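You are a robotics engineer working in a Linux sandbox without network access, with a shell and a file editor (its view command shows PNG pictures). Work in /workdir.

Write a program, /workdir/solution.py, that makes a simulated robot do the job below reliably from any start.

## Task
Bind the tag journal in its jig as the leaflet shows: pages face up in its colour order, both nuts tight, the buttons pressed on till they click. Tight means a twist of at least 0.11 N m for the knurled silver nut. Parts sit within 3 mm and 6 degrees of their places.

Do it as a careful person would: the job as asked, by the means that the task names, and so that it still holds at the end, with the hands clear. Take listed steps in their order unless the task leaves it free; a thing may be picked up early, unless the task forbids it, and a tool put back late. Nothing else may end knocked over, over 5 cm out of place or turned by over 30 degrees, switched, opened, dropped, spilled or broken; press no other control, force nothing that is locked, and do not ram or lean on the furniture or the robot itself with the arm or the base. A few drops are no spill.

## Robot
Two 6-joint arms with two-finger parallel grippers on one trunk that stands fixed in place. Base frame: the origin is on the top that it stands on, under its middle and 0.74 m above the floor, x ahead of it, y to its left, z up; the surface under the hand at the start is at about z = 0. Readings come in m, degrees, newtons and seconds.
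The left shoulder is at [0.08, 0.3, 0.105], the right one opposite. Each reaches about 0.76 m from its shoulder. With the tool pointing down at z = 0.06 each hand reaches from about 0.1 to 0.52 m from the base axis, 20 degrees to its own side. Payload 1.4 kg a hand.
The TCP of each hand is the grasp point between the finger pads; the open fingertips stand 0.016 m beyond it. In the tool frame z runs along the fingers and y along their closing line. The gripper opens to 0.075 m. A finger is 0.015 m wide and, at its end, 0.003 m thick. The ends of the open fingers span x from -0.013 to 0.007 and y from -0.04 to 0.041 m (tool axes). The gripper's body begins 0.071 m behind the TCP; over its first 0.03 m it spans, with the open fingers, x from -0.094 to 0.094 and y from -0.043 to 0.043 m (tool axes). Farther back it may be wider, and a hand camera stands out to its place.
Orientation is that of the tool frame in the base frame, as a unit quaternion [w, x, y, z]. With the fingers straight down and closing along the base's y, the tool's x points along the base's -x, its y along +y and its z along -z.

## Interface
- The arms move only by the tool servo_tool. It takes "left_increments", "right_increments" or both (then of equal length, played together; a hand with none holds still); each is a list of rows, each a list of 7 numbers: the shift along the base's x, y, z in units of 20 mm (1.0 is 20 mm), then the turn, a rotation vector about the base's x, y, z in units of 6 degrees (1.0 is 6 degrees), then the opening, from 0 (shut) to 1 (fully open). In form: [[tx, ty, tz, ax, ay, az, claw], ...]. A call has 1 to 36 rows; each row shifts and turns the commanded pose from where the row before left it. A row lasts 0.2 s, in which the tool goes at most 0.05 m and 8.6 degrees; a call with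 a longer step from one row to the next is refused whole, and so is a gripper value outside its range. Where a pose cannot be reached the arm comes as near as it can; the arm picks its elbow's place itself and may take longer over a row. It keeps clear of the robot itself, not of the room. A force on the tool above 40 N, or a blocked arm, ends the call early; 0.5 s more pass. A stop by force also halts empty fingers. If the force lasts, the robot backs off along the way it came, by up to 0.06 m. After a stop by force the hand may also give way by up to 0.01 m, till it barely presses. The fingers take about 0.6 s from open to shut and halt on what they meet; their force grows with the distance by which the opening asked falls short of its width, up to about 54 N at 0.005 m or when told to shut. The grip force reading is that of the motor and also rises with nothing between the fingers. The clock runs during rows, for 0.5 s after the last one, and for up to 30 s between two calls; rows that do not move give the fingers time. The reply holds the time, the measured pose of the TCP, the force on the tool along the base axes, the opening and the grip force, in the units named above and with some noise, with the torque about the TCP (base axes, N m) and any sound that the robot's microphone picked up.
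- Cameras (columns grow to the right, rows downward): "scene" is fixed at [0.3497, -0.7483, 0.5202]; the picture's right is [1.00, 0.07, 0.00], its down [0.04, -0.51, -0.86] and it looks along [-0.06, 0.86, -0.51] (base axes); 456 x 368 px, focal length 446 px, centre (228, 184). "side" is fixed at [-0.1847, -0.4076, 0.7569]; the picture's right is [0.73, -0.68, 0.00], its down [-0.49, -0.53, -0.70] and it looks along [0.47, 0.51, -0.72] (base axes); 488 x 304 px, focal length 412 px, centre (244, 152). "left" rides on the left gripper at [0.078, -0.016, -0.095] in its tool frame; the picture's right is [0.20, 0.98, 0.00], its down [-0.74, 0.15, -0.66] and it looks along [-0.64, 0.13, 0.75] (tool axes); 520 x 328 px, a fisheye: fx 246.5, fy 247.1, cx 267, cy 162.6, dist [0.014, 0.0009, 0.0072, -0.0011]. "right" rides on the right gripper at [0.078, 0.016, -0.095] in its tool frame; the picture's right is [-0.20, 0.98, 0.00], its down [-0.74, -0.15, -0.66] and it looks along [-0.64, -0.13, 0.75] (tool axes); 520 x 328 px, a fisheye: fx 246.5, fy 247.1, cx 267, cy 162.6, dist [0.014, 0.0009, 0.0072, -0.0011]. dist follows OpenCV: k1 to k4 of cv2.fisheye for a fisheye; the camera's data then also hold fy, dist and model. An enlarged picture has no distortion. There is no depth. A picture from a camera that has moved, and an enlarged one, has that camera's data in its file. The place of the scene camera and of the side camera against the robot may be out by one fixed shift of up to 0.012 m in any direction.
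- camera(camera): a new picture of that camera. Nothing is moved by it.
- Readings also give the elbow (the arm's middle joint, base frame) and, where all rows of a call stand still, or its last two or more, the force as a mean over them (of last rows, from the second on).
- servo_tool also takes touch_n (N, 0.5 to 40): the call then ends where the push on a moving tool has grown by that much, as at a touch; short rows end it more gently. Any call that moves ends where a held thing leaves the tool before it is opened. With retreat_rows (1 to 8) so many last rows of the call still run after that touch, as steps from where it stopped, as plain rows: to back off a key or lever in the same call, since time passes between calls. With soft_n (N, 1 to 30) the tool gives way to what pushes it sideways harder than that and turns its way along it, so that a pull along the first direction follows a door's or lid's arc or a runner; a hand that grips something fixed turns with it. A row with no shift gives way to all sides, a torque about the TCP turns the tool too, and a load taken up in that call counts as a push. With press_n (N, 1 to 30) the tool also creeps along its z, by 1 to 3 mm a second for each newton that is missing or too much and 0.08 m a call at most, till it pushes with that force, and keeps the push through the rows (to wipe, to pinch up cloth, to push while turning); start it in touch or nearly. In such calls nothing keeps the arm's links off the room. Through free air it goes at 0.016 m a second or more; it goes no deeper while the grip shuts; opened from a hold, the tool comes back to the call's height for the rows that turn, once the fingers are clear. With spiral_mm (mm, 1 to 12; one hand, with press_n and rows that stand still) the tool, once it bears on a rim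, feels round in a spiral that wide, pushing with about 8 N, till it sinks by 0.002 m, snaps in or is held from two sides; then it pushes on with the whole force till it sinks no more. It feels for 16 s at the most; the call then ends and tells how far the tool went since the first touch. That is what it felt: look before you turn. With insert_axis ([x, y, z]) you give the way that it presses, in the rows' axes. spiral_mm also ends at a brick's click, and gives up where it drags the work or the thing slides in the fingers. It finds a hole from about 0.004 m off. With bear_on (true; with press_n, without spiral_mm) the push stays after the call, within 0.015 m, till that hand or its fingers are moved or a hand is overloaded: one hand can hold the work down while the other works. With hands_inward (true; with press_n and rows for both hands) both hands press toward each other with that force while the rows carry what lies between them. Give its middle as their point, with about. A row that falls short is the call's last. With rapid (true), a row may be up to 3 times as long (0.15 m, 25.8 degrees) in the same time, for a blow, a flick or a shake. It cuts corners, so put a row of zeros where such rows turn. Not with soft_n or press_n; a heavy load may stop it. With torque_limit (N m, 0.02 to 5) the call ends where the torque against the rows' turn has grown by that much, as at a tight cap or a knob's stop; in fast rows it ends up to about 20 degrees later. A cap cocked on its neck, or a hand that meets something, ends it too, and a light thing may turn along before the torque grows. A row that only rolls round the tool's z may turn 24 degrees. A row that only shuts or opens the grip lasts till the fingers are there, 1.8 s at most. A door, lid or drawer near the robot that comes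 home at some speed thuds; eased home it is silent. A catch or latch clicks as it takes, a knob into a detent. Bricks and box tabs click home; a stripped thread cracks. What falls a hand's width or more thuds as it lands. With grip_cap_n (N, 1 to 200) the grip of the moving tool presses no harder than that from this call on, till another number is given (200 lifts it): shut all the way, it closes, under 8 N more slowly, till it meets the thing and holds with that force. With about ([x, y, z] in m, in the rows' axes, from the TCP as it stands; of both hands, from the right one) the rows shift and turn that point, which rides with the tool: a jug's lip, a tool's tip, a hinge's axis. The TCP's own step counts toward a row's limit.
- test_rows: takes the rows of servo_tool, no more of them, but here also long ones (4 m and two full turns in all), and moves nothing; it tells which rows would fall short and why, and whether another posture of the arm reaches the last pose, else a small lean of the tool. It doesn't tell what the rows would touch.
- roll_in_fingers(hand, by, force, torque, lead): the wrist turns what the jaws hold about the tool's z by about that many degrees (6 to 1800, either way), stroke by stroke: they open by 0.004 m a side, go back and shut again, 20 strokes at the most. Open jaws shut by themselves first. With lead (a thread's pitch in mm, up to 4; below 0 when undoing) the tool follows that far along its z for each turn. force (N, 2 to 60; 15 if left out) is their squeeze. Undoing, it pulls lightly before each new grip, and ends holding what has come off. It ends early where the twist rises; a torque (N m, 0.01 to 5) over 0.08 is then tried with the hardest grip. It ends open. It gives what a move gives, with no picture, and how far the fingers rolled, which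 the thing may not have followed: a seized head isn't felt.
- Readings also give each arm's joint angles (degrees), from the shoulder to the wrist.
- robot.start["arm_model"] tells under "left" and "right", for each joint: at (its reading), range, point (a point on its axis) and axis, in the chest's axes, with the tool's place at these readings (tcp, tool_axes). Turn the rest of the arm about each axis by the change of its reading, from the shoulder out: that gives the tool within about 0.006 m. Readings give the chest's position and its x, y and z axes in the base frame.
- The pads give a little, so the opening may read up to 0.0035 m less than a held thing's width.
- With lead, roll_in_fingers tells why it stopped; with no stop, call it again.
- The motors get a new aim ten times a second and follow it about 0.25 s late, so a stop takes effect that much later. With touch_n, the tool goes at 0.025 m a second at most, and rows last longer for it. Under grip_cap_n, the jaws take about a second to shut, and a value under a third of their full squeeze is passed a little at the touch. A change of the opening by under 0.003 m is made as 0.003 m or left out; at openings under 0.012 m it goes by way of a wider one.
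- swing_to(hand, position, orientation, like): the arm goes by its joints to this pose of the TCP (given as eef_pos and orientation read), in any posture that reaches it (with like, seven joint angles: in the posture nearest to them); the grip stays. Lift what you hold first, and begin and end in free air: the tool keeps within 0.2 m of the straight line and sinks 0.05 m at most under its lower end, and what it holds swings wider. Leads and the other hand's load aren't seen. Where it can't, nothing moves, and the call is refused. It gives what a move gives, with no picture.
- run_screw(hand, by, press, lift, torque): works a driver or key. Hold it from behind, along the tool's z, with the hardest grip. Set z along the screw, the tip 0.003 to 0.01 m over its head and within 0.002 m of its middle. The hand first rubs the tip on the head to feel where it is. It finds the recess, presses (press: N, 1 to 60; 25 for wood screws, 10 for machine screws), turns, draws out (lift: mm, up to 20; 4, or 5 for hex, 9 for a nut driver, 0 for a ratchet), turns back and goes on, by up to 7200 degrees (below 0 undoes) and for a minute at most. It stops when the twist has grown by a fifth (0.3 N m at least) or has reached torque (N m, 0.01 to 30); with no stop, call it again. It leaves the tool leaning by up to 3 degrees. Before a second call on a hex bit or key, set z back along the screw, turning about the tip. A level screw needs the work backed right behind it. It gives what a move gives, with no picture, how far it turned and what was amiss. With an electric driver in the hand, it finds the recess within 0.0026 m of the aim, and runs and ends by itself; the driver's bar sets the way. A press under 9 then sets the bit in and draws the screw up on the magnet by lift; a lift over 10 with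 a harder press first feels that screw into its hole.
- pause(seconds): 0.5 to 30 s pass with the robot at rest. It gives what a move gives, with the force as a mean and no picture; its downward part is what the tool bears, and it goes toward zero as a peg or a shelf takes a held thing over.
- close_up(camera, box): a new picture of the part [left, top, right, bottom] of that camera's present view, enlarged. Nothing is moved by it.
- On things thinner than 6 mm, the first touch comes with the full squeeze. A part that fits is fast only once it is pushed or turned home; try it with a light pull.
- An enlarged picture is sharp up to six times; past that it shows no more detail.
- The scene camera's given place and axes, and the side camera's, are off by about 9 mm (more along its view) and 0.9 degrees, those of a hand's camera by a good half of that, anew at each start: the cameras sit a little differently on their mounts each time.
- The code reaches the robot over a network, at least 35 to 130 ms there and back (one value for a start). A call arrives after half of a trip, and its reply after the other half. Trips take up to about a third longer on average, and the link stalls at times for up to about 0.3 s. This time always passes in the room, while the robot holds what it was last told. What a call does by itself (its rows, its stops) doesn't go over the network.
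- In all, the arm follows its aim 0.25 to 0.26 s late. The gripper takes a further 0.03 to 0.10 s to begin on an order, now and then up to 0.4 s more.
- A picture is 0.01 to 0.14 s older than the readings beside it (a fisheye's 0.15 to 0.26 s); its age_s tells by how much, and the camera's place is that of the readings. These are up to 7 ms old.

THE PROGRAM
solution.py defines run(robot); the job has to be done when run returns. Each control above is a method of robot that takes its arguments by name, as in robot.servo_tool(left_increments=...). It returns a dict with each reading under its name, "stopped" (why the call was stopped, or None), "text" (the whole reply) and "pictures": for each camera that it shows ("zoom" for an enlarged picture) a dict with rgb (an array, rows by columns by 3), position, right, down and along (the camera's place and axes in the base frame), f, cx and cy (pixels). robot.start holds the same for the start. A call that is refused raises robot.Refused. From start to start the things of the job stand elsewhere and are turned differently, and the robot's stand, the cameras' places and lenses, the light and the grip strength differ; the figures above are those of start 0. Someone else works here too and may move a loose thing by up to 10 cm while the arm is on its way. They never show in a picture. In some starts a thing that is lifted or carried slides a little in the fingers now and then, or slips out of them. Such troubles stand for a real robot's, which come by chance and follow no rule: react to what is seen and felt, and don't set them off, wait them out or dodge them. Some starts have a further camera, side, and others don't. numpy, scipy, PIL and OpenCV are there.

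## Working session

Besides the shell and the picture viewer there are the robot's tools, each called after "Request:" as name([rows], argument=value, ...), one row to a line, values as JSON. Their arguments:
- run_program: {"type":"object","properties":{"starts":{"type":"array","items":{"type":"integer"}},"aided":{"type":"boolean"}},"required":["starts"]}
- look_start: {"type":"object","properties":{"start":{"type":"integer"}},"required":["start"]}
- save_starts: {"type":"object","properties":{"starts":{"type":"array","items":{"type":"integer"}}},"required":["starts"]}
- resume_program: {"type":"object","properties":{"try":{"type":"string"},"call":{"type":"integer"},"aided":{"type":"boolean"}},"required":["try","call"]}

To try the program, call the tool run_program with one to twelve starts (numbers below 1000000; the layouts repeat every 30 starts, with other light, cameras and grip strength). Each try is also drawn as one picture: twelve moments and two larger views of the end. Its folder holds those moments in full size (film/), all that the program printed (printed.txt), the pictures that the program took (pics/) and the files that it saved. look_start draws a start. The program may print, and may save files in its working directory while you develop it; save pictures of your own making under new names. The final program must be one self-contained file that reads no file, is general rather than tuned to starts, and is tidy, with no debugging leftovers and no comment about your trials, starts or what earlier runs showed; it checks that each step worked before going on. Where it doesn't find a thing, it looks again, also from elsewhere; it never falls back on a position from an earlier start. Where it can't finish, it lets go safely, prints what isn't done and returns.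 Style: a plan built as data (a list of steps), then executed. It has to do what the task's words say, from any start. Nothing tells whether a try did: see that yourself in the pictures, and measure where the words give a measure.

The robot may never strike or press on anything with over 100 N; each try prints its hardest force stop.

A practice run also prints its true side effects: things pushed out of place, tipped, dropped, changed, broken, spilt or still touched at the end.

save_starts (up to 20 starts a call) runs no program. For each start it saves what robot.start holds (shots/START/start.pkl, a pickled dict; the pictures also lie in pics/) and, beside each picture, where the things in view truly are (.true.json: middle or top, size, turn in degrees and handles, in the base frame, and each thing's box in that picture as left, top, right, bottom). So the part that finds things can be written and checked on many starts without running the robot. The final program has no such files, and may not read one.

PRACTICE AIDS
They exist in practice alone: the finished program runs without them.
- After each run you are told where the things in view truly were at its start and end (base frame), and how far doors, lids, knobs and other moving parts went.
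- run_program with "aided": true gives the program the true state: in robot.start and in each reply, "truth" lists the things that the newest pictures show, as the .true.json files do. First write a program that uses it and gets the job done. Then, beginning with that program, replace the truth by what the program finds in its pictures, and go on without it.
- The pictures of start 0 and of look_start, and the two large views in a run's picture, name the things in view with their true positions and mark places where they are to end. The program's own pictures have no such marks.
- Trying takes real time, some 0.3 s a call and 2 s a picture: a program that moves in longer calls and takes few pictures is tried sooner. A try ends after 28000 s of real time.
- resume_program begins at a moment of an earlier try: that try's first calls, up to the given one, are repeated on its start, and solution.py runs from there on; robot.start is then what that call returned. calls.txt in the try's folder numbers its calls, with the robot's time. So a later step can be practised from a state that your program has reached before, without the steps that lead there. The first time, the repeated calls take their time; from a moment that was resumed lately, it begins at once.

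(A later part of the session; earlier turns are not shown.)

```bash
cd /workdir && cat src/a_core.py src/b_shapes.py
```

```text
import itertools
from collections import namedtuple
from functools import cached_property, lru_cache

import cv2
import numpy as np
from scipy import fft, ndimage
from scipy.linalg import block_diag
from scipy.spatial import ConvexHull
from scipy.spatial.transform import Rotation

MM = 0.001
DEG = np.pi / 180
EX, EY, EZ = np.eye(3)


class Trouble(Exception):
    """A step did not work out."""


# ---------------------------------------------------------------- poses (4 x 4 matrices)

def unit(v):
    return v / np.linalg.norm(v, axis=-1, keepdims=True)


def turn(vector):
    return cv2.Rodrigues(np.asarray(vector, float))[0]


def turn_vector(rotation):
    return Rotation.from_matrix(rotation).as_rotvec()


def pose(position=(0, 0, 0), rotation=np.eye(3)):
    T = np.eye(4)
    T[:3, :3], T[:3, 3] = rotation, position
    return T


def flat_pose(x, y, z, yaw):
    return pose((x, y, z), turn(EZ * yaw))


def inverse(T):
    return pose(-T[:3, :3].T @ T[:3, 3], T[:3, :3].T)


def apply(T, points):
    return np.asarray(points) @ T[:3, :3].T + T[:3, 3]


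def shifted(T, shift):
    return pose(T[:3, 3] + shift, T[:3, :3])


def raised(T, height):
    return shifted(T, EZ * height)


def swung(point, vector):
    """The move that turns by a rotation vector about a point."""
    rotation = turn(vector)
    return pose(point - rotation @ point, rotation)


def nudged(T, step):
    """T, shifted by step[:3] and turned about its own origin by step[3:] (outer axes)."""
    return pose(T[:3, 3] + step[:3], turn(step[3:]) @ T[:3, :3])


def between(A, B):
    """The step with which nudged() takes A to B."""
    return np.r_[B[:3, 3] - A[:3, 3], turn_vector(B[:3, :3] @ A[:3, :3].T)]


def within(A, B, shift, angle):
    step = between(A, B)
    return np.linalg.norm(step[:3]) < shift and np.linalg.norm(step[3:]) < angle


def righting(axis):
    """The least turn, as a vector, that makes the axis vertical."""
    across = np.cross(axis * np.sign(axis[2]), EZ)
    return across / np.sinc(np.arcsin(min(np.linalg.norm(across), 1)) / np.pi)


def hand_down(heading, lean=0.0):
    """Tool axes with the fingers down, the camera's side towards heading, the wrist leant that way."""
    return turn(EZ * heading) @ turn(EY * lean) @ np.diag([1.0, -1.0, -1.0])


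# ---------------------------------------------------------------- pictures

class Picture:
    """One picture with its lens. Points are given in the camera's own frame."""

    def __init__(self, data):
        self.rgb = np.asarray(data["rgb"])
        self.size = np.array(self.rgb.shape[1::-1])
        self.focal = np.array([data["f"], data.get("fy", data["f"])], float)
        self.centre = np.array([data["cx"], data["cy"]], float) - 0.5
        self.dist = np.asarray(data["dist"], float) if data.get("model") == "fisheye" else None
        axes = np.column_stack([data["right"], data["down"], data["along"]])
        self.read = pose(data["position"], Rotation.from_matrix(axes).as_matrix())

    @cached_property
    def toned(self):
        return toned(self.rgb)

    @cached_property
    def field(self):
        return edge_field(self.toned)

    def _bent(self, angle):
        return angle * np.polyval(np.r_[self.dist[::-1], 1.0], angle ** 2)

    def project(self, points):
        xy, z = points[..., :2], points[..., 2:]
        if self.dist is None:
            return xy / np.maximum(z, 1e-4) * self.focal + self.centre
        radius = np.maximum(np.linalg.norm(xy, axis=-1, keepdims=True), 1e-9)
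        return xy / radius * self._bent(np.minimum(np.arctan2(radius, z), 1.9)) * self.focal + self.centre

    def rays(self, pixels):
        xy = (np.asarray(pixels, float) - self.centre) / self.focal
        if self.dist is None:
            return unit(np.concatenate([xy, np.ones_like(xy[..., :1])], -1))
        bent = np.maximum(np.linalg.norm(xy, axis=-1, keepdims=True), 1e-9)
        table = np.linspace(0, 1.9, 400)
        angle = np.interp(bent, self._bent(table), table)
        return np.concatenate([xy / bent * np.sin(angle), np.cos(angle)], -1)

    def shows(self, pixels, margin=2):
        inside = np.all((pixels >= margin) & (pixels <= self.size - 1 - margin), axis=-1)
        if self.dist is not None:
            inside &= np.linalg.norm((pixels - self.centre) / self.focal, axis=-1) < 1.05
        return inside


# ---------------------------------------------------------------- one arm's links

class Chain:
    """Forward and inverse kinematics, from the robot's own arm model."""

    def __init__(self, model, chest):
        self.used = [i for i, axis in enumerate(model["axis"]) if np.any(axis)]
        self.at = np.array(model["at"])[self.used] * DEG
        self.limits = np.array(model["range"])[self.used] * DEG
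        self.points = np.array(model["point"])[self.used] + chest
        self.axes = unit(np.array(model["axis"], float)[self.used])
        axes = Rotation.from_matrix(np.array(model["tool_axes"]).T).as_matrix()
        self.tool = pose(np.array(model["tcp"]) + chest, axes)
        self.limits[2, 0] = self.joints_for(shifted(self.tool, EX))[2] + 8 * DEG

    def forward(self, joints):
        """The tool's pose, its step (as in nudged) for each joint's turn, and the joints' loads."""
        T, axes, points = np.eye(4), np.zeros((6, 3)), np.zeros((6, 3))
        for i, (angle, axis, point) in enumerate(zip(joints - self.at, self.axes, self.points)):
            axes[i], points[i] = T[:3, :3] @ axis, apply(T, point)
            T = T @ swung(point, axis * angle)
        T = T @ self.tool
        weights = ((2, points[2], 12), (3, points[3], 9), (6, (points[5] + T[:3, 3]) / 2, 9))
        loads = sum((np.cross(place - points, -EZ * newtons) * axes).sum(1) * (np.arange(6) < link)
                    for link, place, newtons in weights)
        return T, np.hstack([np.cross(axes, T[:3, 3] - points), axes]).T, loads

    def joints_for(self, T):
        """Joint angles, elbow up, that bring the tool to T; beyond its length the arm is straight."""
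        base, shoulder, elbow, wrist, knuckle, spindle = self.points
        hub = spindle + self.axes[5] * ((knuckle - spindle) @ self.axes[5])
        move = T @ inverse(self.tool)
        side = self.axes[1]
        ahead = np.cross(side, EZ)

        def angle(axis, a, b):
            return np.arctan2(axis @ np.cross(a, b), a @ b - (a @ axis) * (b @ axis))

        q0 = angle(self.axes[0], ahead, apply(move, hub) - base)
        back = turn(-self.axes[0] * q0)
        goal, rotation = base + back @ (apply(move, hub) - base), back @ move[:3, :3]
        spin = rotation @ self.axes[5]
        pitch = angle(side, self.axes[5], spin)
        pitched = turn(side * pitch)
        q4 = angle(self.axes[4], self.axes[5], pitched.T @ spin)
        q5 = angle(self.axes[5], side, turn(-self.axes[4] * q4) @ pitched.T @ rotation @ side)
        span = goal - pitched @ (hub - wrist) - shoulder
        upper, fore = elbow - shoulder, wrist - elbow
        a, b = np.linalg.norm(upper), np.linalg.norm(fore)
        cosine = (span @ span - a * a - b * b) / (2 * a * b)
        q2 = np.arccos(np.clip(cosine, -1, 1)) - angle(side, upper, fore)
        q1 = angle(side, upper + turn(side * q2) @ fore, span)
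        return self.at + np.array([q0, q1, q2, pitch - q1 - q2, q4, q5])

    def slack(self, T):
        """How far the joint nearest to its end is from it at the pose T (below 0: out of reach)."""
        joints = self.joints_for(T)
        return min((joints - self.limits[:, 0]).min(), (self.limits[:, 1] - joints).min())


# ---------------------------------------------------------------- shapes of the kit's parts

def box_outline(back, front, half_width):
    return [(front, -half_width), (front, half_width), (back, half_width), (back, -half_width)]


def block(xs, ys, zs):
    return list(itertools.product(xs, ys, zs))


def ring(x, y, radius, count=24):
    angles = np.arange(count) * 2 * np.pi / count
    return np.c_[x + radius * np.cos(angles), y + radius * np.sin(angles)]


def line_edges(a, b, drop=0.0, sure=True, spacing=2.5):
    """Edge samples from a to b (mm). A row: point, direction, height of the wall below, surely seen."""
    a, b = np.array(a, float), np.array(b, float)
    length = np.linalg.norm(b - a)
    end = min(1.5 / length, 0.25)
    parts = np.linspace(end, 1 - end, max(3, int(length / spacing)))
    return np.array([[*(a + (b - a) * t) * MM, *unit(b - a), drop * MM, sure] for t in parts])


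def ring_edges(x, y, z, radius, drop=0.0, sure=True, sense=1):
    return np.array([[u * MM, v * MM, z * MM, sense * (y - v) / radius, sense * (u - x) / radius, 0, drop * MM, sure]
                     for u, v in ring(x, y, radius, int(10 + 3 * radius))])


class Shape:
    """Convex solids and the edges that they show. Built in mm, used in m."""

    def __init__(self, symmetry):
        self.symmetry = symmetry
        self.samples = np.zeros((0, 8))
        self.corners = np.zeros((0, 3))
        self.hulls, self.rods = [], []

    def edged(self, samples):
        self.samples = np.vstack([self.samples, samples])
        return self

    def solid(self, corners):
        corners = np.array(corners, float) * MM
        self.corners = np.vstack([self.corners, corners])
        self.hulls.append(np.unique(ConvexHull(corners).equations.round(7), axis=0))
        return self

    def slab(self, outline, low, high, foot=True):
        for a, b in zip(outline, outline[1:] + outline[:1]):
            self.edged(line_edges((*a, high), (*b, high), high - low))
            if foot:
                self.edged(line_edges((*a, low), (*b, low), low - high, sure=False, spacing=5))
        return self.solid([(x, y, z) for x, y in outline for z in (low, high)])

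    def rod(self, x, y, radius, low, high, sure=True):
        self.rods.append((x, y, radius, low, high, sure))
        return self.solid([(u, v, z) for u, v in ring(x, y, radius, 16) for z in (low, high)])

    def pierced(self, thickness):
        for y in (-POST_Y, POST_Y):
            self.edged(ring_edges(0, y, thickness, HOLE_RADIUS, thickness, sense=-1))
        return self

    @property
    def middle(self):
        return (self.corners.min(0) + self.corners.max(0)) / 2

    def sidelong(self, eye):
        """Whether this is a round shape that shows the eye little but its side, and so its whole outline."""
        return self.symmetry == 0 and abs(unit(eye)[2]) < 0.45

    def edges(self, eye):
        """The samples that can be seen from the eye, with the outlines of round solids."""
        samples = [self.samples]
        for x, y, radius, low, high, sure in self.rods:
            aside = unit(np.cross(EZ, eye / MM - (x, y, 0)) + 1e-9)[:2] * radius
            samples.append(line_edges((*((x, y) + aside), low), (*((x, y) + aside), high), 0, sure, 1.5))
            samples.append(line_edges((*((x, y) - aside), high), (*((x, y) - aside), low), 0, sure, 1.5))
        samples = np.vstack(samples)
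        if self.sidelong(eye):
            samples[:, 7] = np.where(np.abs(samples[:, 5]) > 0.5, 2, 0.5)
        return samples[~self.hides(samples[:, :3], eye, -0.15 * MM)]

    def hides(self, points, eye, margin):
        """Which points have one of the solids, grown by the margin, between them and the eye."""
        hidden = np.zeros(len(points), bool)
        for planes in self.hulls:
            outside = points @ planes[:, :3].T + planes[:, 3] - margin
            rate = (eye - points) @ planes[:, :3].T + 1e-12
            crossing = -outside / rate
            enters = np.where(rate < 0, crossing, 0).max(1)
            hidden |= np.maximum(enters, 0) < np.where(rate > 0, crossing, 1).min(1).clip(max=1)
        return hidden

    def distance(self, points):
        """How far the points lie outside the solids, at the least."""
        return np.min([(points @ planes[:, :3].T + planes[:, 3]).max(-1) for planes in self.hulls], axis=0)


# Flat parts have their origin under the middle between the holes, with x away from the tag's tip.
POST_Y, POST_RADIUS, THREAD_FOOT, POST_HEIGHT, HOLE_RADIUS = 18, 2.5, 40, 50, 2.9
STUD_X, STUD_HEIGHT = {"teal button": -56, "cream button": -92.8}, 6
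STRIP = box_outline(-8, 8, 28)


def tag_outline(margin=0.0):
    half = [(9 + margin, 28 + margin), (-104 - 0.4 * margin, 28 + margin), (-116 - margin, 16 + 0.4 * margin)]
    return half + [(x, -y) for x, y in half[::-1]]


def tag_shape(thickness):
    return Shape(1).slab(tag_outline(), 0, thickness).pierced(thickness)


def frame_shape():
    """The jig's frame, with its origin on the back cover that lies in it."""
    return Shape(1).slab(box_outline(-130, 23, 42), -3, 0)


def with_posts(shape):
    for y in (-POST_Y, POST_Y):
        shape.rod(0, y, POST_RADIUS, 1, POST_HEIGHT - 2).edged(ring_edges(0, y, POST_HEIGHT, 1.3))
    return shape


def stud_shape():
    shape = Shape(0).rod(0, 0, 2, 0, 4.8, sure=False).edged(ring_edges(0, 0, 0, 2, sure=False))
    return shape.edged(ring_edges(0, 0, 4.8, 2)).edged(ring_edges(0, 0, STUD_HEIGHT, 1))


def nut_shape():
    shape = Shape(0).rod(0, 0, 7.95, 0.5, 10.5, sure=False)
    for face, rim in ((0, 0.5), (11, 10.5)):
        shape.edged(ring_edges(0, 0, face, 7.45)).edged(ring_edges(0, 0, rim, 7.95, sure=False))
        shape.edged(ring_edges(0, 0, face, 2.78, sense=-1))
    return shape.solid([(x, y, z) for x, y in ring(0, 0, 7.45, 16) for z in (0, 11)])


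def button_shape(radius):
    face, decal = radius - 1, radius - 1.2
    shape = Shape(0).rod(0, 0, radius, 0.5, 8.9, sure=False).edged(ring_edges(0, 0, 10, 0.24 * decal))
    for z, size in ((0.5, radius), (8.9, radius), (10, face)):
        shape.edged(ring_edges(0, 0, z, size, sure=False))
    for x, y in ring(0, 0, 0.6 * decal, 12):
        shape.edged(ring_edges(x, y, 10, 0.14 * decal)[::2])
    return shape.solid([(x, y, z) for x, y in ring(0, 0, face, 16) for z in (0, 10)])


def fingers_shape(opening):
    """Both fingers in the tool frame; the samples are their outline as the hand's camera sees it."""
    shape = Shape(1)
    for sense in (-1, 1):
        def at(x, out, z):
            return x, sense * (opening / MM / 2 + out), z
        knee = [at(7, 0.5, -11.4), at(7, 7.7, -11.4), at(-28.9, 0.9, -11.4), at(-28.9, 3, -11.4)]
        shape.solid(knee + [at(x, out, 16) for x in (7, -4.8) for out in (0, 2.8)])
        shape.solid(knee + [at(7, 6, -75), at(7, 35, -75), at(-85, 2.9, -75), at(-85, 20, -75)])
        outline = [at(7.2, 19.1, -39.3), knee[1], at(7, 2.8, 16), at(7, 0.1, 16), at(-4.8, 0, 16), at(-37.8, 1.2, -21.5)]
        for a, b in zip(outline[::sense], outline[::sense][1:]):
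            shape.edged(line_edges(a, b, spacing=2))
    return shape.solid(block((-94, 12), (-60, 60), (-71, -140)))


def body_shape(sense):
    """The robot's pole and its arms' feet, with the room that the arm on that side has to leave them."""
    pole = Shape(1).rod(0, 0, 52, 0, 42).rod(0, 0, 35, 0, 400)
    return pole.rod(60, 300 * sense, 66, 0, 190).rod(60, -300 * sense, 82, 0, 190)


def hand_balls(sense):
    """Middle (tool frame) and radius of the balls that stand for the hand's bulk."""
    return np.array([(0, 0, 0, 14), (0, -30, -50, 21), (0, 30, -50, 21), (88, -15 * sense, -129, 10),
                     (-44, 0, -92, 51), (-44, 0, -130, 51), (-44, 0, -175, 51)]) * MM


def patch(xs, ys, z):
    return np.array([(x, y, z) for x in np.linspace(*xs, 9) for y in np.linspace(*ys, 9)]) * MM


def band(radius, z):
    return np.array([(x, y, z) for x, y in ring(0, 0, radius)]) * MM


class Kind:
    """A part's form. Its face is a set of points at which it shows its own colour."""

    def __init__(self, shape, height, width, face):
        self.shape, self.height, self.width, self.face = shape, height, width, face


PAGE = Kind(tag_shape(2.5).slab(box_outline(-103.5, -65.5, 21), 2.5, 5, foot=False), 2.5 * MM, 56 * MM,
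            patch((-60, -8), (-24, 24), 2.5))
COVER = Kind(tag_shape(4), 4 * MM, 56 * MM, patch((-100, -8), (-24, 24), 4))
SPACER = Kind(Shape(2).slab(STRIP, 0, 3).pierced(3), 3 * MM, 56 * MM, patch((-5, 5), (-12, 12), 3))
BAR = Kind(Shape(2).slab(STRIP, 0, 4).pierced(4), 4 * MM, 56 * MM, patch((-5, 5), (-12, 12), 4))
NUT = Kind(nut_shape(), 11 * MM, 16 * MM, band(5, 11))
SMALL_BUTTON = Kind(button_shape(9), 10 * MM, 18 * MM, band(7, 10))
LARGE_BUTTON = Kind(button_shape(15), 10 * MM, 30 * MM, band(12.3, 10))
JIG = Kind(with_posts(frame_shape()).slab(tag_outline(0.3), -0.1, 0, foot=False), 0.0, 84 * MM,
           patch((-100, -8), (-24, 24), 0))
FRAME, POSTS, STUD = frame_shape(), with_posts(Shape(1)), stud_shape()

# What the hands keep clear of: the kit's board and leaflet in the jig's frame, a flat part's stands
# in that part's frame, the table in the base frame.
TABLE_TOP, BOARD_TOP, JIG_TOP, STAND_TOP = 0.0, 9 * MM, 13 * MM, 17 * MM
BOARD = Shape(1).solid(block((-449, 341), (-165, 165), (-40, -4)))
LEAFLET = Shape(1).solid(block((-290, 180), (-175, -380), [-13]) + block((-290, 180), [-380], [268]))
TAG_STANDS = Shape(1).solid(block((-25, -17), (-18, 18), (-30, 0))).solid(block((-94, -86), (-18, 18), (-30, 0)))
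STRIP_STAND = Shape(2).solid(block((-4, 4), (-13, 13), (-30, 0)))
TABLE = Shape(1).solid(block((-999, 999), (-999, 999), (-300, 0)))

# looks: ranges of hue (degrees), saturation and brightness, any of which is taken for the part's colour
Part = namedtuple("Part", "kind count looks")
ANY_HUE, ANY = (0, 360), (0, 1)
PARTS = {
    "jig": Part(JIG, 1, [(ANY_HUE, (0, 0.5), (0, 0.55))]),
    "black page": Part(PAGE, 1, [(ANY_HUE, (0, 0.42), (0, 0.45))]),
    "pink page": Part(PAGE, 1, [((290, 344), (0.2, 1), (0.4, 1))]),
    "cream page": Part(PAGE, 1, [(ANY_HUE, (0, 0.16), (0.5, 1)), ((10, 50), (0, 0.36), (0.5, 1))]),
    "teal page": Part(PAGE, 1, [((160, 205), (0.5, 1), (0.2, 1))]),
    "yellow page": Part(PAGE, 1, [((40, 75), (0.45, 1), (0.35, 1))]),
    "purple page": Part(PAGE, 1, [((245, 288), (0.45, 1), (0.15, 1))]),
    "red cover": Part(COVER, 1, [((346, 375), (0.5, 1), (0.25, 1))]),
    "spacer": Part(SPACER, 6, [((15, 44), (0.22, 0.66), (0.25, 1))]),
    "brass bar": Part(BAR, 1, [((33, 65), (0.69, 1), (0.2, 1)), (ANY_HUE, (0, 0.12), (0.7, 1))]),
    "nut": Part(NUT, 2, [(ANY_HUE, (0, 0.4), (0.15, 1))]),
    "teal button": Part(SMALL_BUTTON, 1, [((150, 215), ANY, (0.2, 1)), (ANY_HUE, (0, 0.15), (0.6, 1))]),
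    "cream button": Part(LARGE_BUTTON, 1, [(ANY_HUE, (0, 0.4), (0.5, 1))]),
}


def looks_like(name, rgb):
    hue, saturation, brightness = cv2.cvtColor(np.float32([[rgb]]) / 255, cv2.COLOR_RGB2HSV)[0, 0]
    return any((hue - h[0]) % 360 <= h[1] - h[0] and s[0] <= saturation <= s[1] and v[0] <= brightness <= v[1]
               for h, s, v in PARTS[name].looks)
```

```bash
cd /workdir && cat src/c_vision.py src/d_belief.py src/e_arm.py
```

```text
# ---------------------------------------------------------------- fitting shapes to pictures

def sampled(image, pixels):
    """The image's values at any array of pixel positions."""
    flat = np.clip(pixels, -9, 9999).astype(np.float32).reshape(-1, pixels.shape[-2], 2)
    return cv2.remap(image, flat, None, cv2.INTER_LINEAR).reshape(pixels.shape[:-1] + image.shape[2:])


def toned(rgb):
    """A smoothed picture in which dark edges count about as much as bright ones."""
    return cv2.GaussianBlur(20 * np.sqrt(rgb.astype(np.float32) + 15), (0, 0), 0.8)


def edge_field(image, faint=5.0):
    """For each pixel the edge's strength (0 to 1) as a vector of twice its angle."""
    gx, gy = cv2.Sobel(image, -1, 1, 0, scale=1 / 8), cv2.Sobel(image, -1, 0, 1, scale=1 / 8)
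    xx, yy, xy = (gx * gx).sum(2), (gy * gy).sum(2), (gx * gy).sum(2)
    return np.dstack([xx - yy, 2 * xy]) / (xx + yy + faint ** 2)[..., None]


def doubled(normals):
    return np.stack([normals[..., 0] ** 2 - normals[..., 1] ** 2, 2 * normals[..., 0] * normals[..., 1]], -1)


def spread(shift, angle):
    """A pose's covariance from its standard deviations (one or three each)."""
    return np.diag(np.r_[np.broadcast_to(shift, 3), np.broadcast_to(angle, 3)] ** 2)


def carried(offset):
    """Turns a pose's step into the step of a frame fixed to it at that offset (outer axes)."""
    matrix = np.eye(6)
    matrix[:3, 3:] = np.cross(offset, np.eye(3))
    return matrix


def rotated(rotation):
    return np.kron(np.eye(2), rotation)


Sighting = namedtuple("Sighting", "pose information pull quality share")


class View:
    """A picture with the place of its camera and the solids that may stand in the way."""

    def __init__(self, picture, camera, blockers):
        self.picture, self.camera, self.blockers = picture, camera, blockers
        self.eye = camera[:3, 3]

    def project(self, points):
        return self.picture.project(apply(inverse(self.camera), points))

    def sees(self, points):
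        clear = self.picture.shows(self.project(points), 3)
        for shape, T in self.blockers:
            clear &= ~shape.hides(apply(inverse(T), points), apply(inverse(T), self.eye), 0.7 * MM)
        return clear

    def colour(self, points):
        points = points[self.sees(points)]
        return np.median(sampled(self.picture.rgb, self.project(points)), axis=0) if len(points) > 3 else None

    def _trace(self, samples, T):
        """Pixels and normals of the samples, and how the pixels move with a step of the pose."""
        points = apply(T, samples[:, :3])
        pixels = self.project(points)
        slope = np.stack([self.project(points + axis * 1e-5) - pixels for axis in np.eye(3)], -1) / 1e-5
        along = unit(np.einsum("nij,nj->ni", slope, samples[:, 3:6] @ T[:3, :3].T) + 1e-9)
        motion = np.concatenate([slope, np.cross((points - T[:3, 3])[:, None], slope)], -1)
        return pixels, np.c_[-along[:, 1], along[:, 0]], motion

    def _visible(self, shape, T):
        samples = shape.edges(apply(inverse(T), self.eye))
        clear = self.sees(apply(T, samples[:, :3]))
        return samples[clear], samples[clear, 7].sum() / max(samples[:, 7].sum(), 1)

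    def _search(self, samples, T, covariance):
        """The best pose on a grid along the three ways in which the doubt moves the edges most."""
        samples = samples[::1 + len(samples) // 130]
        pixels, normals, motion = self._trace(samples, T)
        root = np.linalg.cholesky(covariance + 1e-14 * np.eye(6))
        across = np.einsum("ni,nij->nj", normals, motion) @ root
        _, sizes, ways = np.linalg.svd(across / np.sqrt(len(across)), full_matrices=False)
        pitch = max(1.0, sizes[0] / 10, np.prod(sizes[:2]) ** (1 / 2) / 8, np.prod(sizes[:3]) ** (1 / 3) / 3.2)
        counts = (3 * sizes[:3] / pitch).astype(int)
        grid = np.array(list(itertools.product(*[range(-n, n + 1) for n in counts]))) * pitch / sizes[:3]
        grid = grid[np.linalg.norm(grid, axis=1) < 3.3]
        shifts = np.einsum("nij,kj->kni", motion, grid @ ways[:3] @ root.T)
        field = cv2.GaussianBlur(self.picture.field, (0, 0), pitch)
        weights = doubled(normals) * (0.4 + 0.6 * samples[:, 7:])
        scores = (sampled(field, pixels + shifts) * weights).sum((1, 2)) * (1 - 0.015 * (grid ** 2).sum(1))
        return nudged(T, grid[scores.argmax()] @ ways[:3] @ root.T), min(8.0, max(1.5 * pitch, 1.5 * sizes[3], 2.0))

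    def _nearest_edges(self, pixels, normals, reach):
        """Offset, strength (0 to 1) and sign of the likeliest edge along each normal."""
        offsets = np.arange(-int(2.5 * reach + 2), int(2.5 * reach + 2) + 0.1, 0.5)
        line = pixels[:, None] + normals[:, None] * offsets[:, None]
        along = np.c_[normals[:, 1], -normals[:, 0]][:, None]
        lanes = np.array([sampled(self.picture.toned, line + along * k) for k in (-1, 0, 1)])
        change = (lanes[:, :, 2:] - lanes[:, :, :-2]).mean(0)
        size = np.linalg.norm(change, axis=2)
        skew = np.linalg.norm(lanes[2] - lanes[0], axis=2)[:, 2:-2] / 2
        before, here, after, offsets = size[:, :-2], size[:, 1:-1], size[:, 2:], offsets[2:-2]
        faint = np.maximum(4.0, 0.3 * size.max(1, keepdims=True))
        strength = ((here >= before) & (here > after)) * here ** 2 / (here ** 2 + faint ** 2 + 6 * skew ** 2)
        best = np.arange(len(pixels)), (strength * np.exp(-0.5 * (offsets / reach) ** 2)).argmax(1)
        fine = 0.25 * (before - after)[best] / np.minimum((before - 2 * here + after)[best], -1e-6)
        return offsets[best[1]] + np.clip(fine, -0.5, 0.5), strength[best], np.tanh(change[:, 1:-1][best].sum(1) / 30)

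    def fit(self, shape, start, covariance):
        """Lays the shape's edges on the picture's, near the start pose. None if too little is in view."""
        samples, share = self._visible(shape, start)
        if samples[:, 7].sum() < 12:
            return None
        T, reach = self._search(samples, start, covariance)
        prior = np.linalg.inv(covariance + 1e-14 * np.eye(6))
        for stage in (0, 0, 1, 1, 2, 2, 3, 3, 3):
            if stage != 2:
                samples, share = self._visible(shape, T)
            if samples[:, 7].sum() < 12:
                return None
            pixels, normals, motion = self._trace(samples, T)
            scale = np.median(np.linalg.norm(motion[:, :, :3], axis=(1, 2))) * MM / np.sqrt(2)
            close = max(0.9, 0.25 * scale)
            width = close * max(reach / close, 1) ** (1 - stage / 3)
            offsets, strength, sign = self._nearest_edges(pixels, normals, width)
            slopes = np.einsum("ni,nij->nj", normals, motion)
            facing = (np.cross(samples[:, 3:6], EZ) * (apply(inverse(T), self.eye) - samples[:, :3])).sum(1) > 0
            wall = np.abs(slopes[:, :3] @ T[:3, 2] * samples[:, 6]) * facing
            blur = np.hypot(0.7 * width, 0.6 * wall * (wall < 4))
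            weights = strength * (0.3 + 0.7 * samples[:, 7]) / (1 + (offsets / blur) ** 2) ** 2 / (1.5 * blur) ** 2
            system = np.c_[slopes, sign, np.ones(len(sign))]
            normal = system.T @ (system * weights[:, None]) + np.diag([0] * 6 + [0.3 ** -2, (0.15 * close) ** -2])
            biases = np.c_[np.eye(6), -normal[:6, 6:] @ np.linalg.inv(normal[6:, 6:])]
            information, pull = biases @ normal[:, :6], biases @ system.T @ (weights * offsets)
            boost = (width / close) ** 2
            step = np.linalg.solve(boost * information + prior, boost * pull - prior @ between(start, T))
            T = nudged(T, step)
        matched = (np.abs(offsets) < 1.7 * blur) * np.minimum(strength / 0.5, 1)
        return Sighting(T, information, pull - information @ step, np.average(matched, weights=samples[:, 7]), share)

    def from_above(self, height, half=0.32):
        """The edge field of the picture as it falls on a level plane, in 2 mm cells, and their corner."""
        corner = self.eye[:2] + 0.08 * unit(self.camera[:2, 2]) - half
        steps = (np.arange(int(2 * half / MM)) - 0.5) * MM
        points = np.dstack(np.meshgrid(corner[0] + steps, corner[1] + steps, [height]))
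        field = edge_field(sampled(self.picture.toned, self.project(points)))
        coarse = points[2::4, 2::4]
        clear = self.sees(coarse.reshape(-1, 3)).reshape(coarse.shape[:2]).astype(np.float32)
        field = cv2.resize(field, None, fx=0.5, fy=0.5, interpolation=cv2.INTER_AREA)
        return field * cv2.erode(cv2.resize(clear, field.shape[:2]), np.ones((3, 3)))[..., None], corner

    def flat_candidates(self, kind, level):
        """Level poses at which the picture has edges like those of the kind's top, the best first."""
        field, corner = self.from_above(level + kind.height)
        spectrum = fft.fft2(cv2.GaussianBlur(field, (0, 0), 0.9).view(np.complex64)[..., 0])
        samples = kind.shape.samples[kind.shape.samples[:, 7] > 0]
        middle = kind.shape.middle * (1, 1, 0)
        best, yaws = np.zeros(spectrum.shape), np.zeros(spectrum.shape)
        for yaw in np.arange(0, 360 / kind.shape.symmetry, 5 * kind.shape.symmetry) * DEG:
            rotation = turn(EZ * yaw)
            cells = np.round((samples[:, :3] - middle) @ rotation.T / (2 * MM)).astype(int)
            stencil = np.zeros(spectrum.shape, np.complex64)
            np.add.at(stencil, (cells[:, 1], cells[:, 0]), -doubled(samples[:, 3:6] @ rotation.T) @ (1, 1j))
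            score = fft.ifft2(spectrum * fft.fft2(stencil).conj()).real / len(samples)
            yaws[score > best], best = yaw, np.maximum(best, score)
        return [flat_pose(*(corner + 2 * MM * np.array([column, row])), level, yaws[row, column]) @ pose(-middle)
                for row, column in peaks(best, 9, 0.14)[:12]]

    def small_candidates(self, height):
        """Places with edges in all directions within a small patch, the most marked first."""
        field, corner = self.from_above(height)
        strength = np.linalg.norm(field, axis=2)
        mixed = (cv2.GaussianBlur(strength ** 2, (0, 0), 3)
                 - np.linalg.norm(cv2.GaussianBlur(field * strength[..., None], (0, 0), 3), axis=2))
        return [np.r_[corner + 2 * MM * np.array([column, row]), height] for row, column in peaks(mixed, 11, 0.3)]


def peaks(scores, apart, least):
    found = np.argwhere((scores == ndimage.maximum_filter(scores, apart)) & (scores > least))
    return sorted(map(tuple, found), key=lambda cell: -scores[cell])


# ---------------------------------------------------------------- what is known, and how well

class Belief:
    """One Kalman filter over the errors of both arms' geometry and of all things' poses.

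    Each owner has a block of the state and a method correct(step). A linear function of the
    state is given as its slopes: a list of (owner, matrix).
    """

    def __init__(self):
        self.covariance = np.zeros((0, 0))
        self.blocks = {}

    def renew(self, owner, covariance, kept=0.0):
        """Keeps only that share of the owner's error, and adds a fresh one."""
        if owner not in self.blocks:
            self.blocks[owner] = len(self.covariance) + np.arange(len(covariance))
            self.covariance = np.pad(self.covariance, (0, len(covariance)))
        block = self.blocks[owner]
        self.covariance[:, block] *= kept
        self.covariance.T[:, block] *= kept
        self.covariance[np.ix_(block, block)] += covariance

    def recast(self, owner, slopes):
        """The owner's error is from now on this function of the state."""
        change = np.eye(len(self.covariance))
        change[self.blocks[owner]] = self._matrix(slopes)
        self.covariance = change @ self.covariance @ change.T

    def drop(self, owner):
        block = self.blocks.pop(owner)
        self.covariance = np.delete(np.delete(self.covariance, block, 0), block, 1)
        self.blocks = {other: rows - len(block) * (rows > block[0]) for other, rows in self.blocks.items()}

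    def _matrix(self, slopes):
        matrix = np.zeros((len(slopes[0][1]), len(self.covariance)))
        for owner, slope in slopes:
            matrix[:, self.blocks[owner]] += slope
        return matrix

    def doubt(self, slopes):
        matrix = self._matrix(slopes)
        return matrix @ self.covariance @ matrix.T

    def surprise(self, slopes, residual, noise):
        return residual @ np.linalg.solve(self.doubt(slopes) + noise, residual)

    def learn(self, slopes, residual, noise):
        matrix = self._matrix(slopes)
        gain = np.linalg.solve(self.doubt(slopes) + noise, matrix @ self.covariance).T
        rest = np.eye(len(gain)) - gain @ matrix
        self.covariance = rest @ self.covariance @ rest.T + gain @ noise @ gain.T
        for owner, block in self.blocks.items():
            owner.correct(gain[block] @ residual)


def through(matrix, slopes):
    return [(owner, matrix @ slope) for owner, slope in slopes]


class Geometry:
    """Where an arm's tool and camera truly are, given the pose that its motors report."""

    OFFSET, PLAY, SAG, FOOT, MOUNT = (slice(6 * i, 6 * i + 6) for i in range(5))
    PLAY_SIZE = np.array([0.05, 0.07, 0.08, 0.12, 0.12, 0.12]) * DEG

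    def __init__(self, chain, belief, read, camera):
        self.chain, self.belief = chain, belief
        self.offset, self.play = np.zeros(6), np.zeros(6)
        self.sag = np.array([0, 0.04, 0.1, 0.45, 0.3, 0]) * DEG
        self.foot = pose(chain.points[0])
        self.drawn_mount = self.mount = inverse(read) @ camera
        self.read, self.joints = read, chain.joints_for(read)
        lens = rotated(self.mount[:3, :3])
        belief.renew(self, block_diag(
            np.diag(np.array([0.7, 0.7, 1, 1.6, 1.8, 1.8]) * DEG) ** 2,
            np.diag(self.PLAY_SIZE) ** 2,
            np.diag(np.array([0, 0.1, 0.2, 0.4, 0.4, 0]) * DEG) ** 2,
            spread(4 * MM, 0.7 * DEG),
            lens @ spread(np.array([3.5, 3.5, 7]) * MM, 0.4 * DEG) @ lens.T))

    def correct(self, step):
        self.offset += step[self.OFFSET]
        self.play += step[self.PLAY]
        self.sag += step[self.SAG]
        self.foot = nudged(self.foot, step[self.FOOT])
        self.mount = nudged(self.mount, step[self.MOUNT])

    def follow(self, read):
        """Takes a new reading. The farther the joints have gone, the less is known of their play."""
        joints = self.chain.joints_for(read)
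        kept = np.ones(30)
        kept[self.PLAY] = np.exp(-np.linalg.norm(joints - self.joints) / (25 * DEG))
        self.play *= kept[self.PLAY]
        self.belief.renew(self, np.diag((1 - kept ** 2) * np.tile(self.PLAY_SIZE, 5) ** 2), kept)
        self.read, self.joints = read, joints

    def _true(self, joints):
        loads = self.chain.forward(joints)[2]
        T, slopes, _ = self.chain.forward(joints + self.offset + self.play + self.sag * loads)
        T = self.foot @ shifted(T, -self.chain.points[0])
        return T, np.hstack([slopes, slopes, slopes * loads, carried(T[:3, 3] - self.foot[:3, 3]), np.zeros((6, 6))])

    @property
    def tool(self):
        return self._true(self.joints)[0]

    @property
    def camera(self):
        return self.tool @ self.mount

    def slopes(self, place):
        """Of the pose of something that the tool carries at this place."""
        tool, matrix = self._true(self.joints)
        return [(self, carried(place - tool[:3, 3]) @ matrix)]

    def camera_slopes(self, place):
        """Of the pose of something that is fixed to the camera at this place."""
        tool, matrix = self.tool, np.zeros((6, 30))
        matrix[:, self.MOUNT] = carried(place - (tool @ self.mount)[:3, 3]) @ rotated(tool[:3, :3])
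        return self.slopes(place) + [(self, matrix)]

    def reading_for(self, goal, rounds=3):
        """The pose that the motors report when the tool truly is at the goal."""
        read = goal
        for _ in range(rounds):
            read = nudged(read, between(self._true(self.chain.joints_for(read))[0], goal))
        return read


# ---------------------------------------------------------------- one arm

FULL_OPENING, HARDEST_GRIP = 75 * MM, 200
FINGERTIPS = np.array([(-4.8, 0, 16), (7, 0, 16)]) * MM
CLEAR_HEIGHT = 82 * MM                          # of the lowest point of a hand and its load, on the way
ROW_UNITS = np.array([20 * MM] * 3 + [6 * DEG] * 3)
FAST, SLOW, CREEP = 28 * MM, 6 * MM, 1 * MM     # way per row


def line(a, b, spacing, turning=8.4 * DEG):
    """Evenly spaced poses after a, up to b."""
    step = between(a, b)
    count = int(np.ceil(max(np.linalg.norm(step[:3]) / spacing, np.linalg.norm(step[3:]) / turning, 1)))
    return [nudged(a, step * k / count) for k in range(1, count + 1)]


class Arm:
    """One arm with its gripper and camera. Goals are true poses of the tool."""

    def __init__(self, robot, side, belief):
        self.robot, self.side, self.sense = robot, side, 1 if side == "left" else -1
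        self.chain = Chain(robot.start["arm_model"][side], np.array(robot.start["chest position"]))
        self.body, self.balls = body_shape(self.sense), hand_balls(self.sense)
        self.lens = Picture(robot.start["pictures"][side])
        self.reply, self.claw, self.held, self.clicks = robot.start, 1.0, None, 0
        self.aim, self.drift = self._reported(), np.zeros(6)
        self.geometry = Geometry(self.chain, belief, self.aim, self.lens.read)

    # -------- sensing

    def reading(self, name):
        return self.reply[f"{self.side}_{name}"]

    def _reported(self):
        return pose(self.reading("eef_pos"), Rotation.from_quat(np.roll(self.reading("orientation"), -1)).as_matrix())

    @property
    def tool(self):
        return self.geometry.tool

    @property
    def thrust(self):
        """The upward force on the tool."""
        return self.reply.get(f"{self.side}_mean force", self.reading("force"))[2]

    @property
    def twist(self):
        """The torque on the tool about the vertical."""
        return self.reading("moment")[2]

    def grips(self, thing):
        return -4.5 * MM < self.reading("opening") - thing.kind.width < 3 * MM

    def _ask(self, control, **arguments):
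        try:
            reply = control(**arguments)
        except self.robot.Refused as refusal:
            raise Trouble(f"the robot refused: {refusal}") from refusal
        self.clicks += any(sound in str(reply.get("heard")) for sound in ("snap", "click"))
        return reply

    def picture(self, box=None):
        """A new picture from the hand's camera, or of a box in its view."""
        if box:
            picture = Picture(self._ask(self.robot.close_up, camera=self.side, box=box)["pictures"]["zoom"])
        else:
            picture = Picture(self._ask(self.robot.camera, camera=self.side)["pictures"][self.side])
        self.geometry.follow(picture.read @ inverse(self.geometry.drawn_mount))
        self.drift = between(self._reported(), self.geometry.read)
        return picture

    # -------- reach

    def _leeway(self, read):
        """How far the arm is from its joints' ends and from the robot's body; a millimetre counts as a degree."""
        room = (self.body.distance(apply(read, self.balls[:, :3])) - self.balls[:, 3]).min()
        return min(self.chain.slack(read), (room / MM + 6) * DEG)

    def slack(self, goal):
        rough = self._leeway(goal)
        return self._leeway(self.geometry.reading_for(goal, rounds=1)) if -10 * DEG < rough < 40 * DEG else rough

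    def easy_heading(self, place):
        """The heading with which the hand's roll is in the middle of its range at that place."""
        x, y, _ = self.chain.points[0] - place
        return np.arctan2(y, x)

    def _eased(self, read):
        """The pose, leant as little as is needed to keep within the arm's leeway."""
        axis = unit(np.cross(EZ, read[:3, 3] - self.chain.points[0]))
        leant = (nudged(read, np.r_[0, 0, 0, axis * angle * DEG]) for angle in sorted(range(-50, 51, 2), key=abs))
        return next((T for T in leant if self._leeway(T) > 2 * DEG), read)

    def lowest(self, T):
        """The height of the lowest point of the fingers and of what they hold, with the tool at T."""
        load = [apply(self.held.local, self.held.shape.corners)] if self.held else []
        return apply(T, np.vstack([FINGERTIPS] + load))[:, 2].min()

    def above(self, T, height):
        return raised(T, max(0.0, height - self.lowest(T)))

    # -------- moving

    def _servo(self, path, **options):
        """Commands these poses, one a row. Tells whether nothing ended that early."""
        for first in range(0, len(path), 36):
            part = [self.aim] + path[first:first + 36]
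            rows = [(between(a, b) / ROW_UNITS).tolist() + [self.claw] for a, b in zip(part, part[1:])]
            self.reply = self._ask(self.robot.servo_tool, **{f"{self.side}_increments": rows}, **options)
            self.geometry.follow(nudged(self._reported(), self.drift))
            cut_short = bool(self.reply["stopped"]) or "out of reach" in self.reply["text"]
            self.aim = self.geometry.read if cut_short else part[-1]
            if self.held and self.reading("opening") < self.held.kind.width / 2:
                raise Trouble(f"the {self.held.name} slipped out of the fingers")
            if cut_short:
                return False
        return True

    def follow(self, goals, speed=SLOW, **options):
        """Goes through the goals, whatever it touches, and comes to rest."""
        path = [self.aim]
        for goal in goals:
            path += line(path[-1], self.geometry.reading_for(goal), speed)
        return self._servo(path[1:] + path[-1:] * 2, **options)

    def _allow_for_lag(self):
        """Half of what the arm stays off its command in free air is made up for in the next move."""
        self.aim = nudged(self.aim, between(self.aim, self.geometry.read) / 2)

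    def glide(self, *goals, speed=SLOW):
        """Goes through the goals in free air."""
        self.follow(goals, speed)
        self._allow_for_lag()

    def push(self, over, step):
        """Goes or presses down by a short step, steering back over that pose."""
        way = 0.6 * between(self.tool, over)
        way[2] = -step
        path = line(self.aim, nudged(self.aim, way), CREEP)
        self._servo(path + path[-1:] * 2)

    def travel(self, goal):
        """Goes up, across above everything, and down to the goal or the nearest lean that reaches it."""
        for _ in range(3):
            up, over = (self.geometry.reading_for(self.above(T, CLEAR_HEIGHT)) for T in (self.tool, goal))
            start, finish = (self.chain.joints_for(self._eased(T)) for T in (up, over))
            across = [self.above(self.chain.forward(joints)[0], min(self.lowest(up), self.lowest(over)))
                      for joints in np.linspace(start, finish, 2 + int(np.abs(finish - start).max() / (6 * DEG)))]
            end, path = self.geometry.reading_for(goal), [self.aim]
            for T in line(self.aim, up, FAST / 2) + across + [over] + line(over, end, FAST / 2) + [end] * 2:
                path += line(path[-1], self._eased(T), FAST)
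            if self._servo(path[1:]):
                self._allow_for_lag()
                if within(self.aim, self.geometry.read, 3 * MM, 2 * DEG):
                    return
            self._servo([self.aim] * 3)
        raise Trouble(f"the {self.side} arm did not get where it was to go")

    def open(self, width=FULL_OPENING):
        claw = float(min(width / FULL_OPENING, 1.0))
        if claw != self.claw:
            self.claw = claw
            self._servo([self.aim] * 3)

    def grip(self, force):
        self.claw = 0.0
        self._servo([self.aim] * 5, grip_cap_n=force)
```

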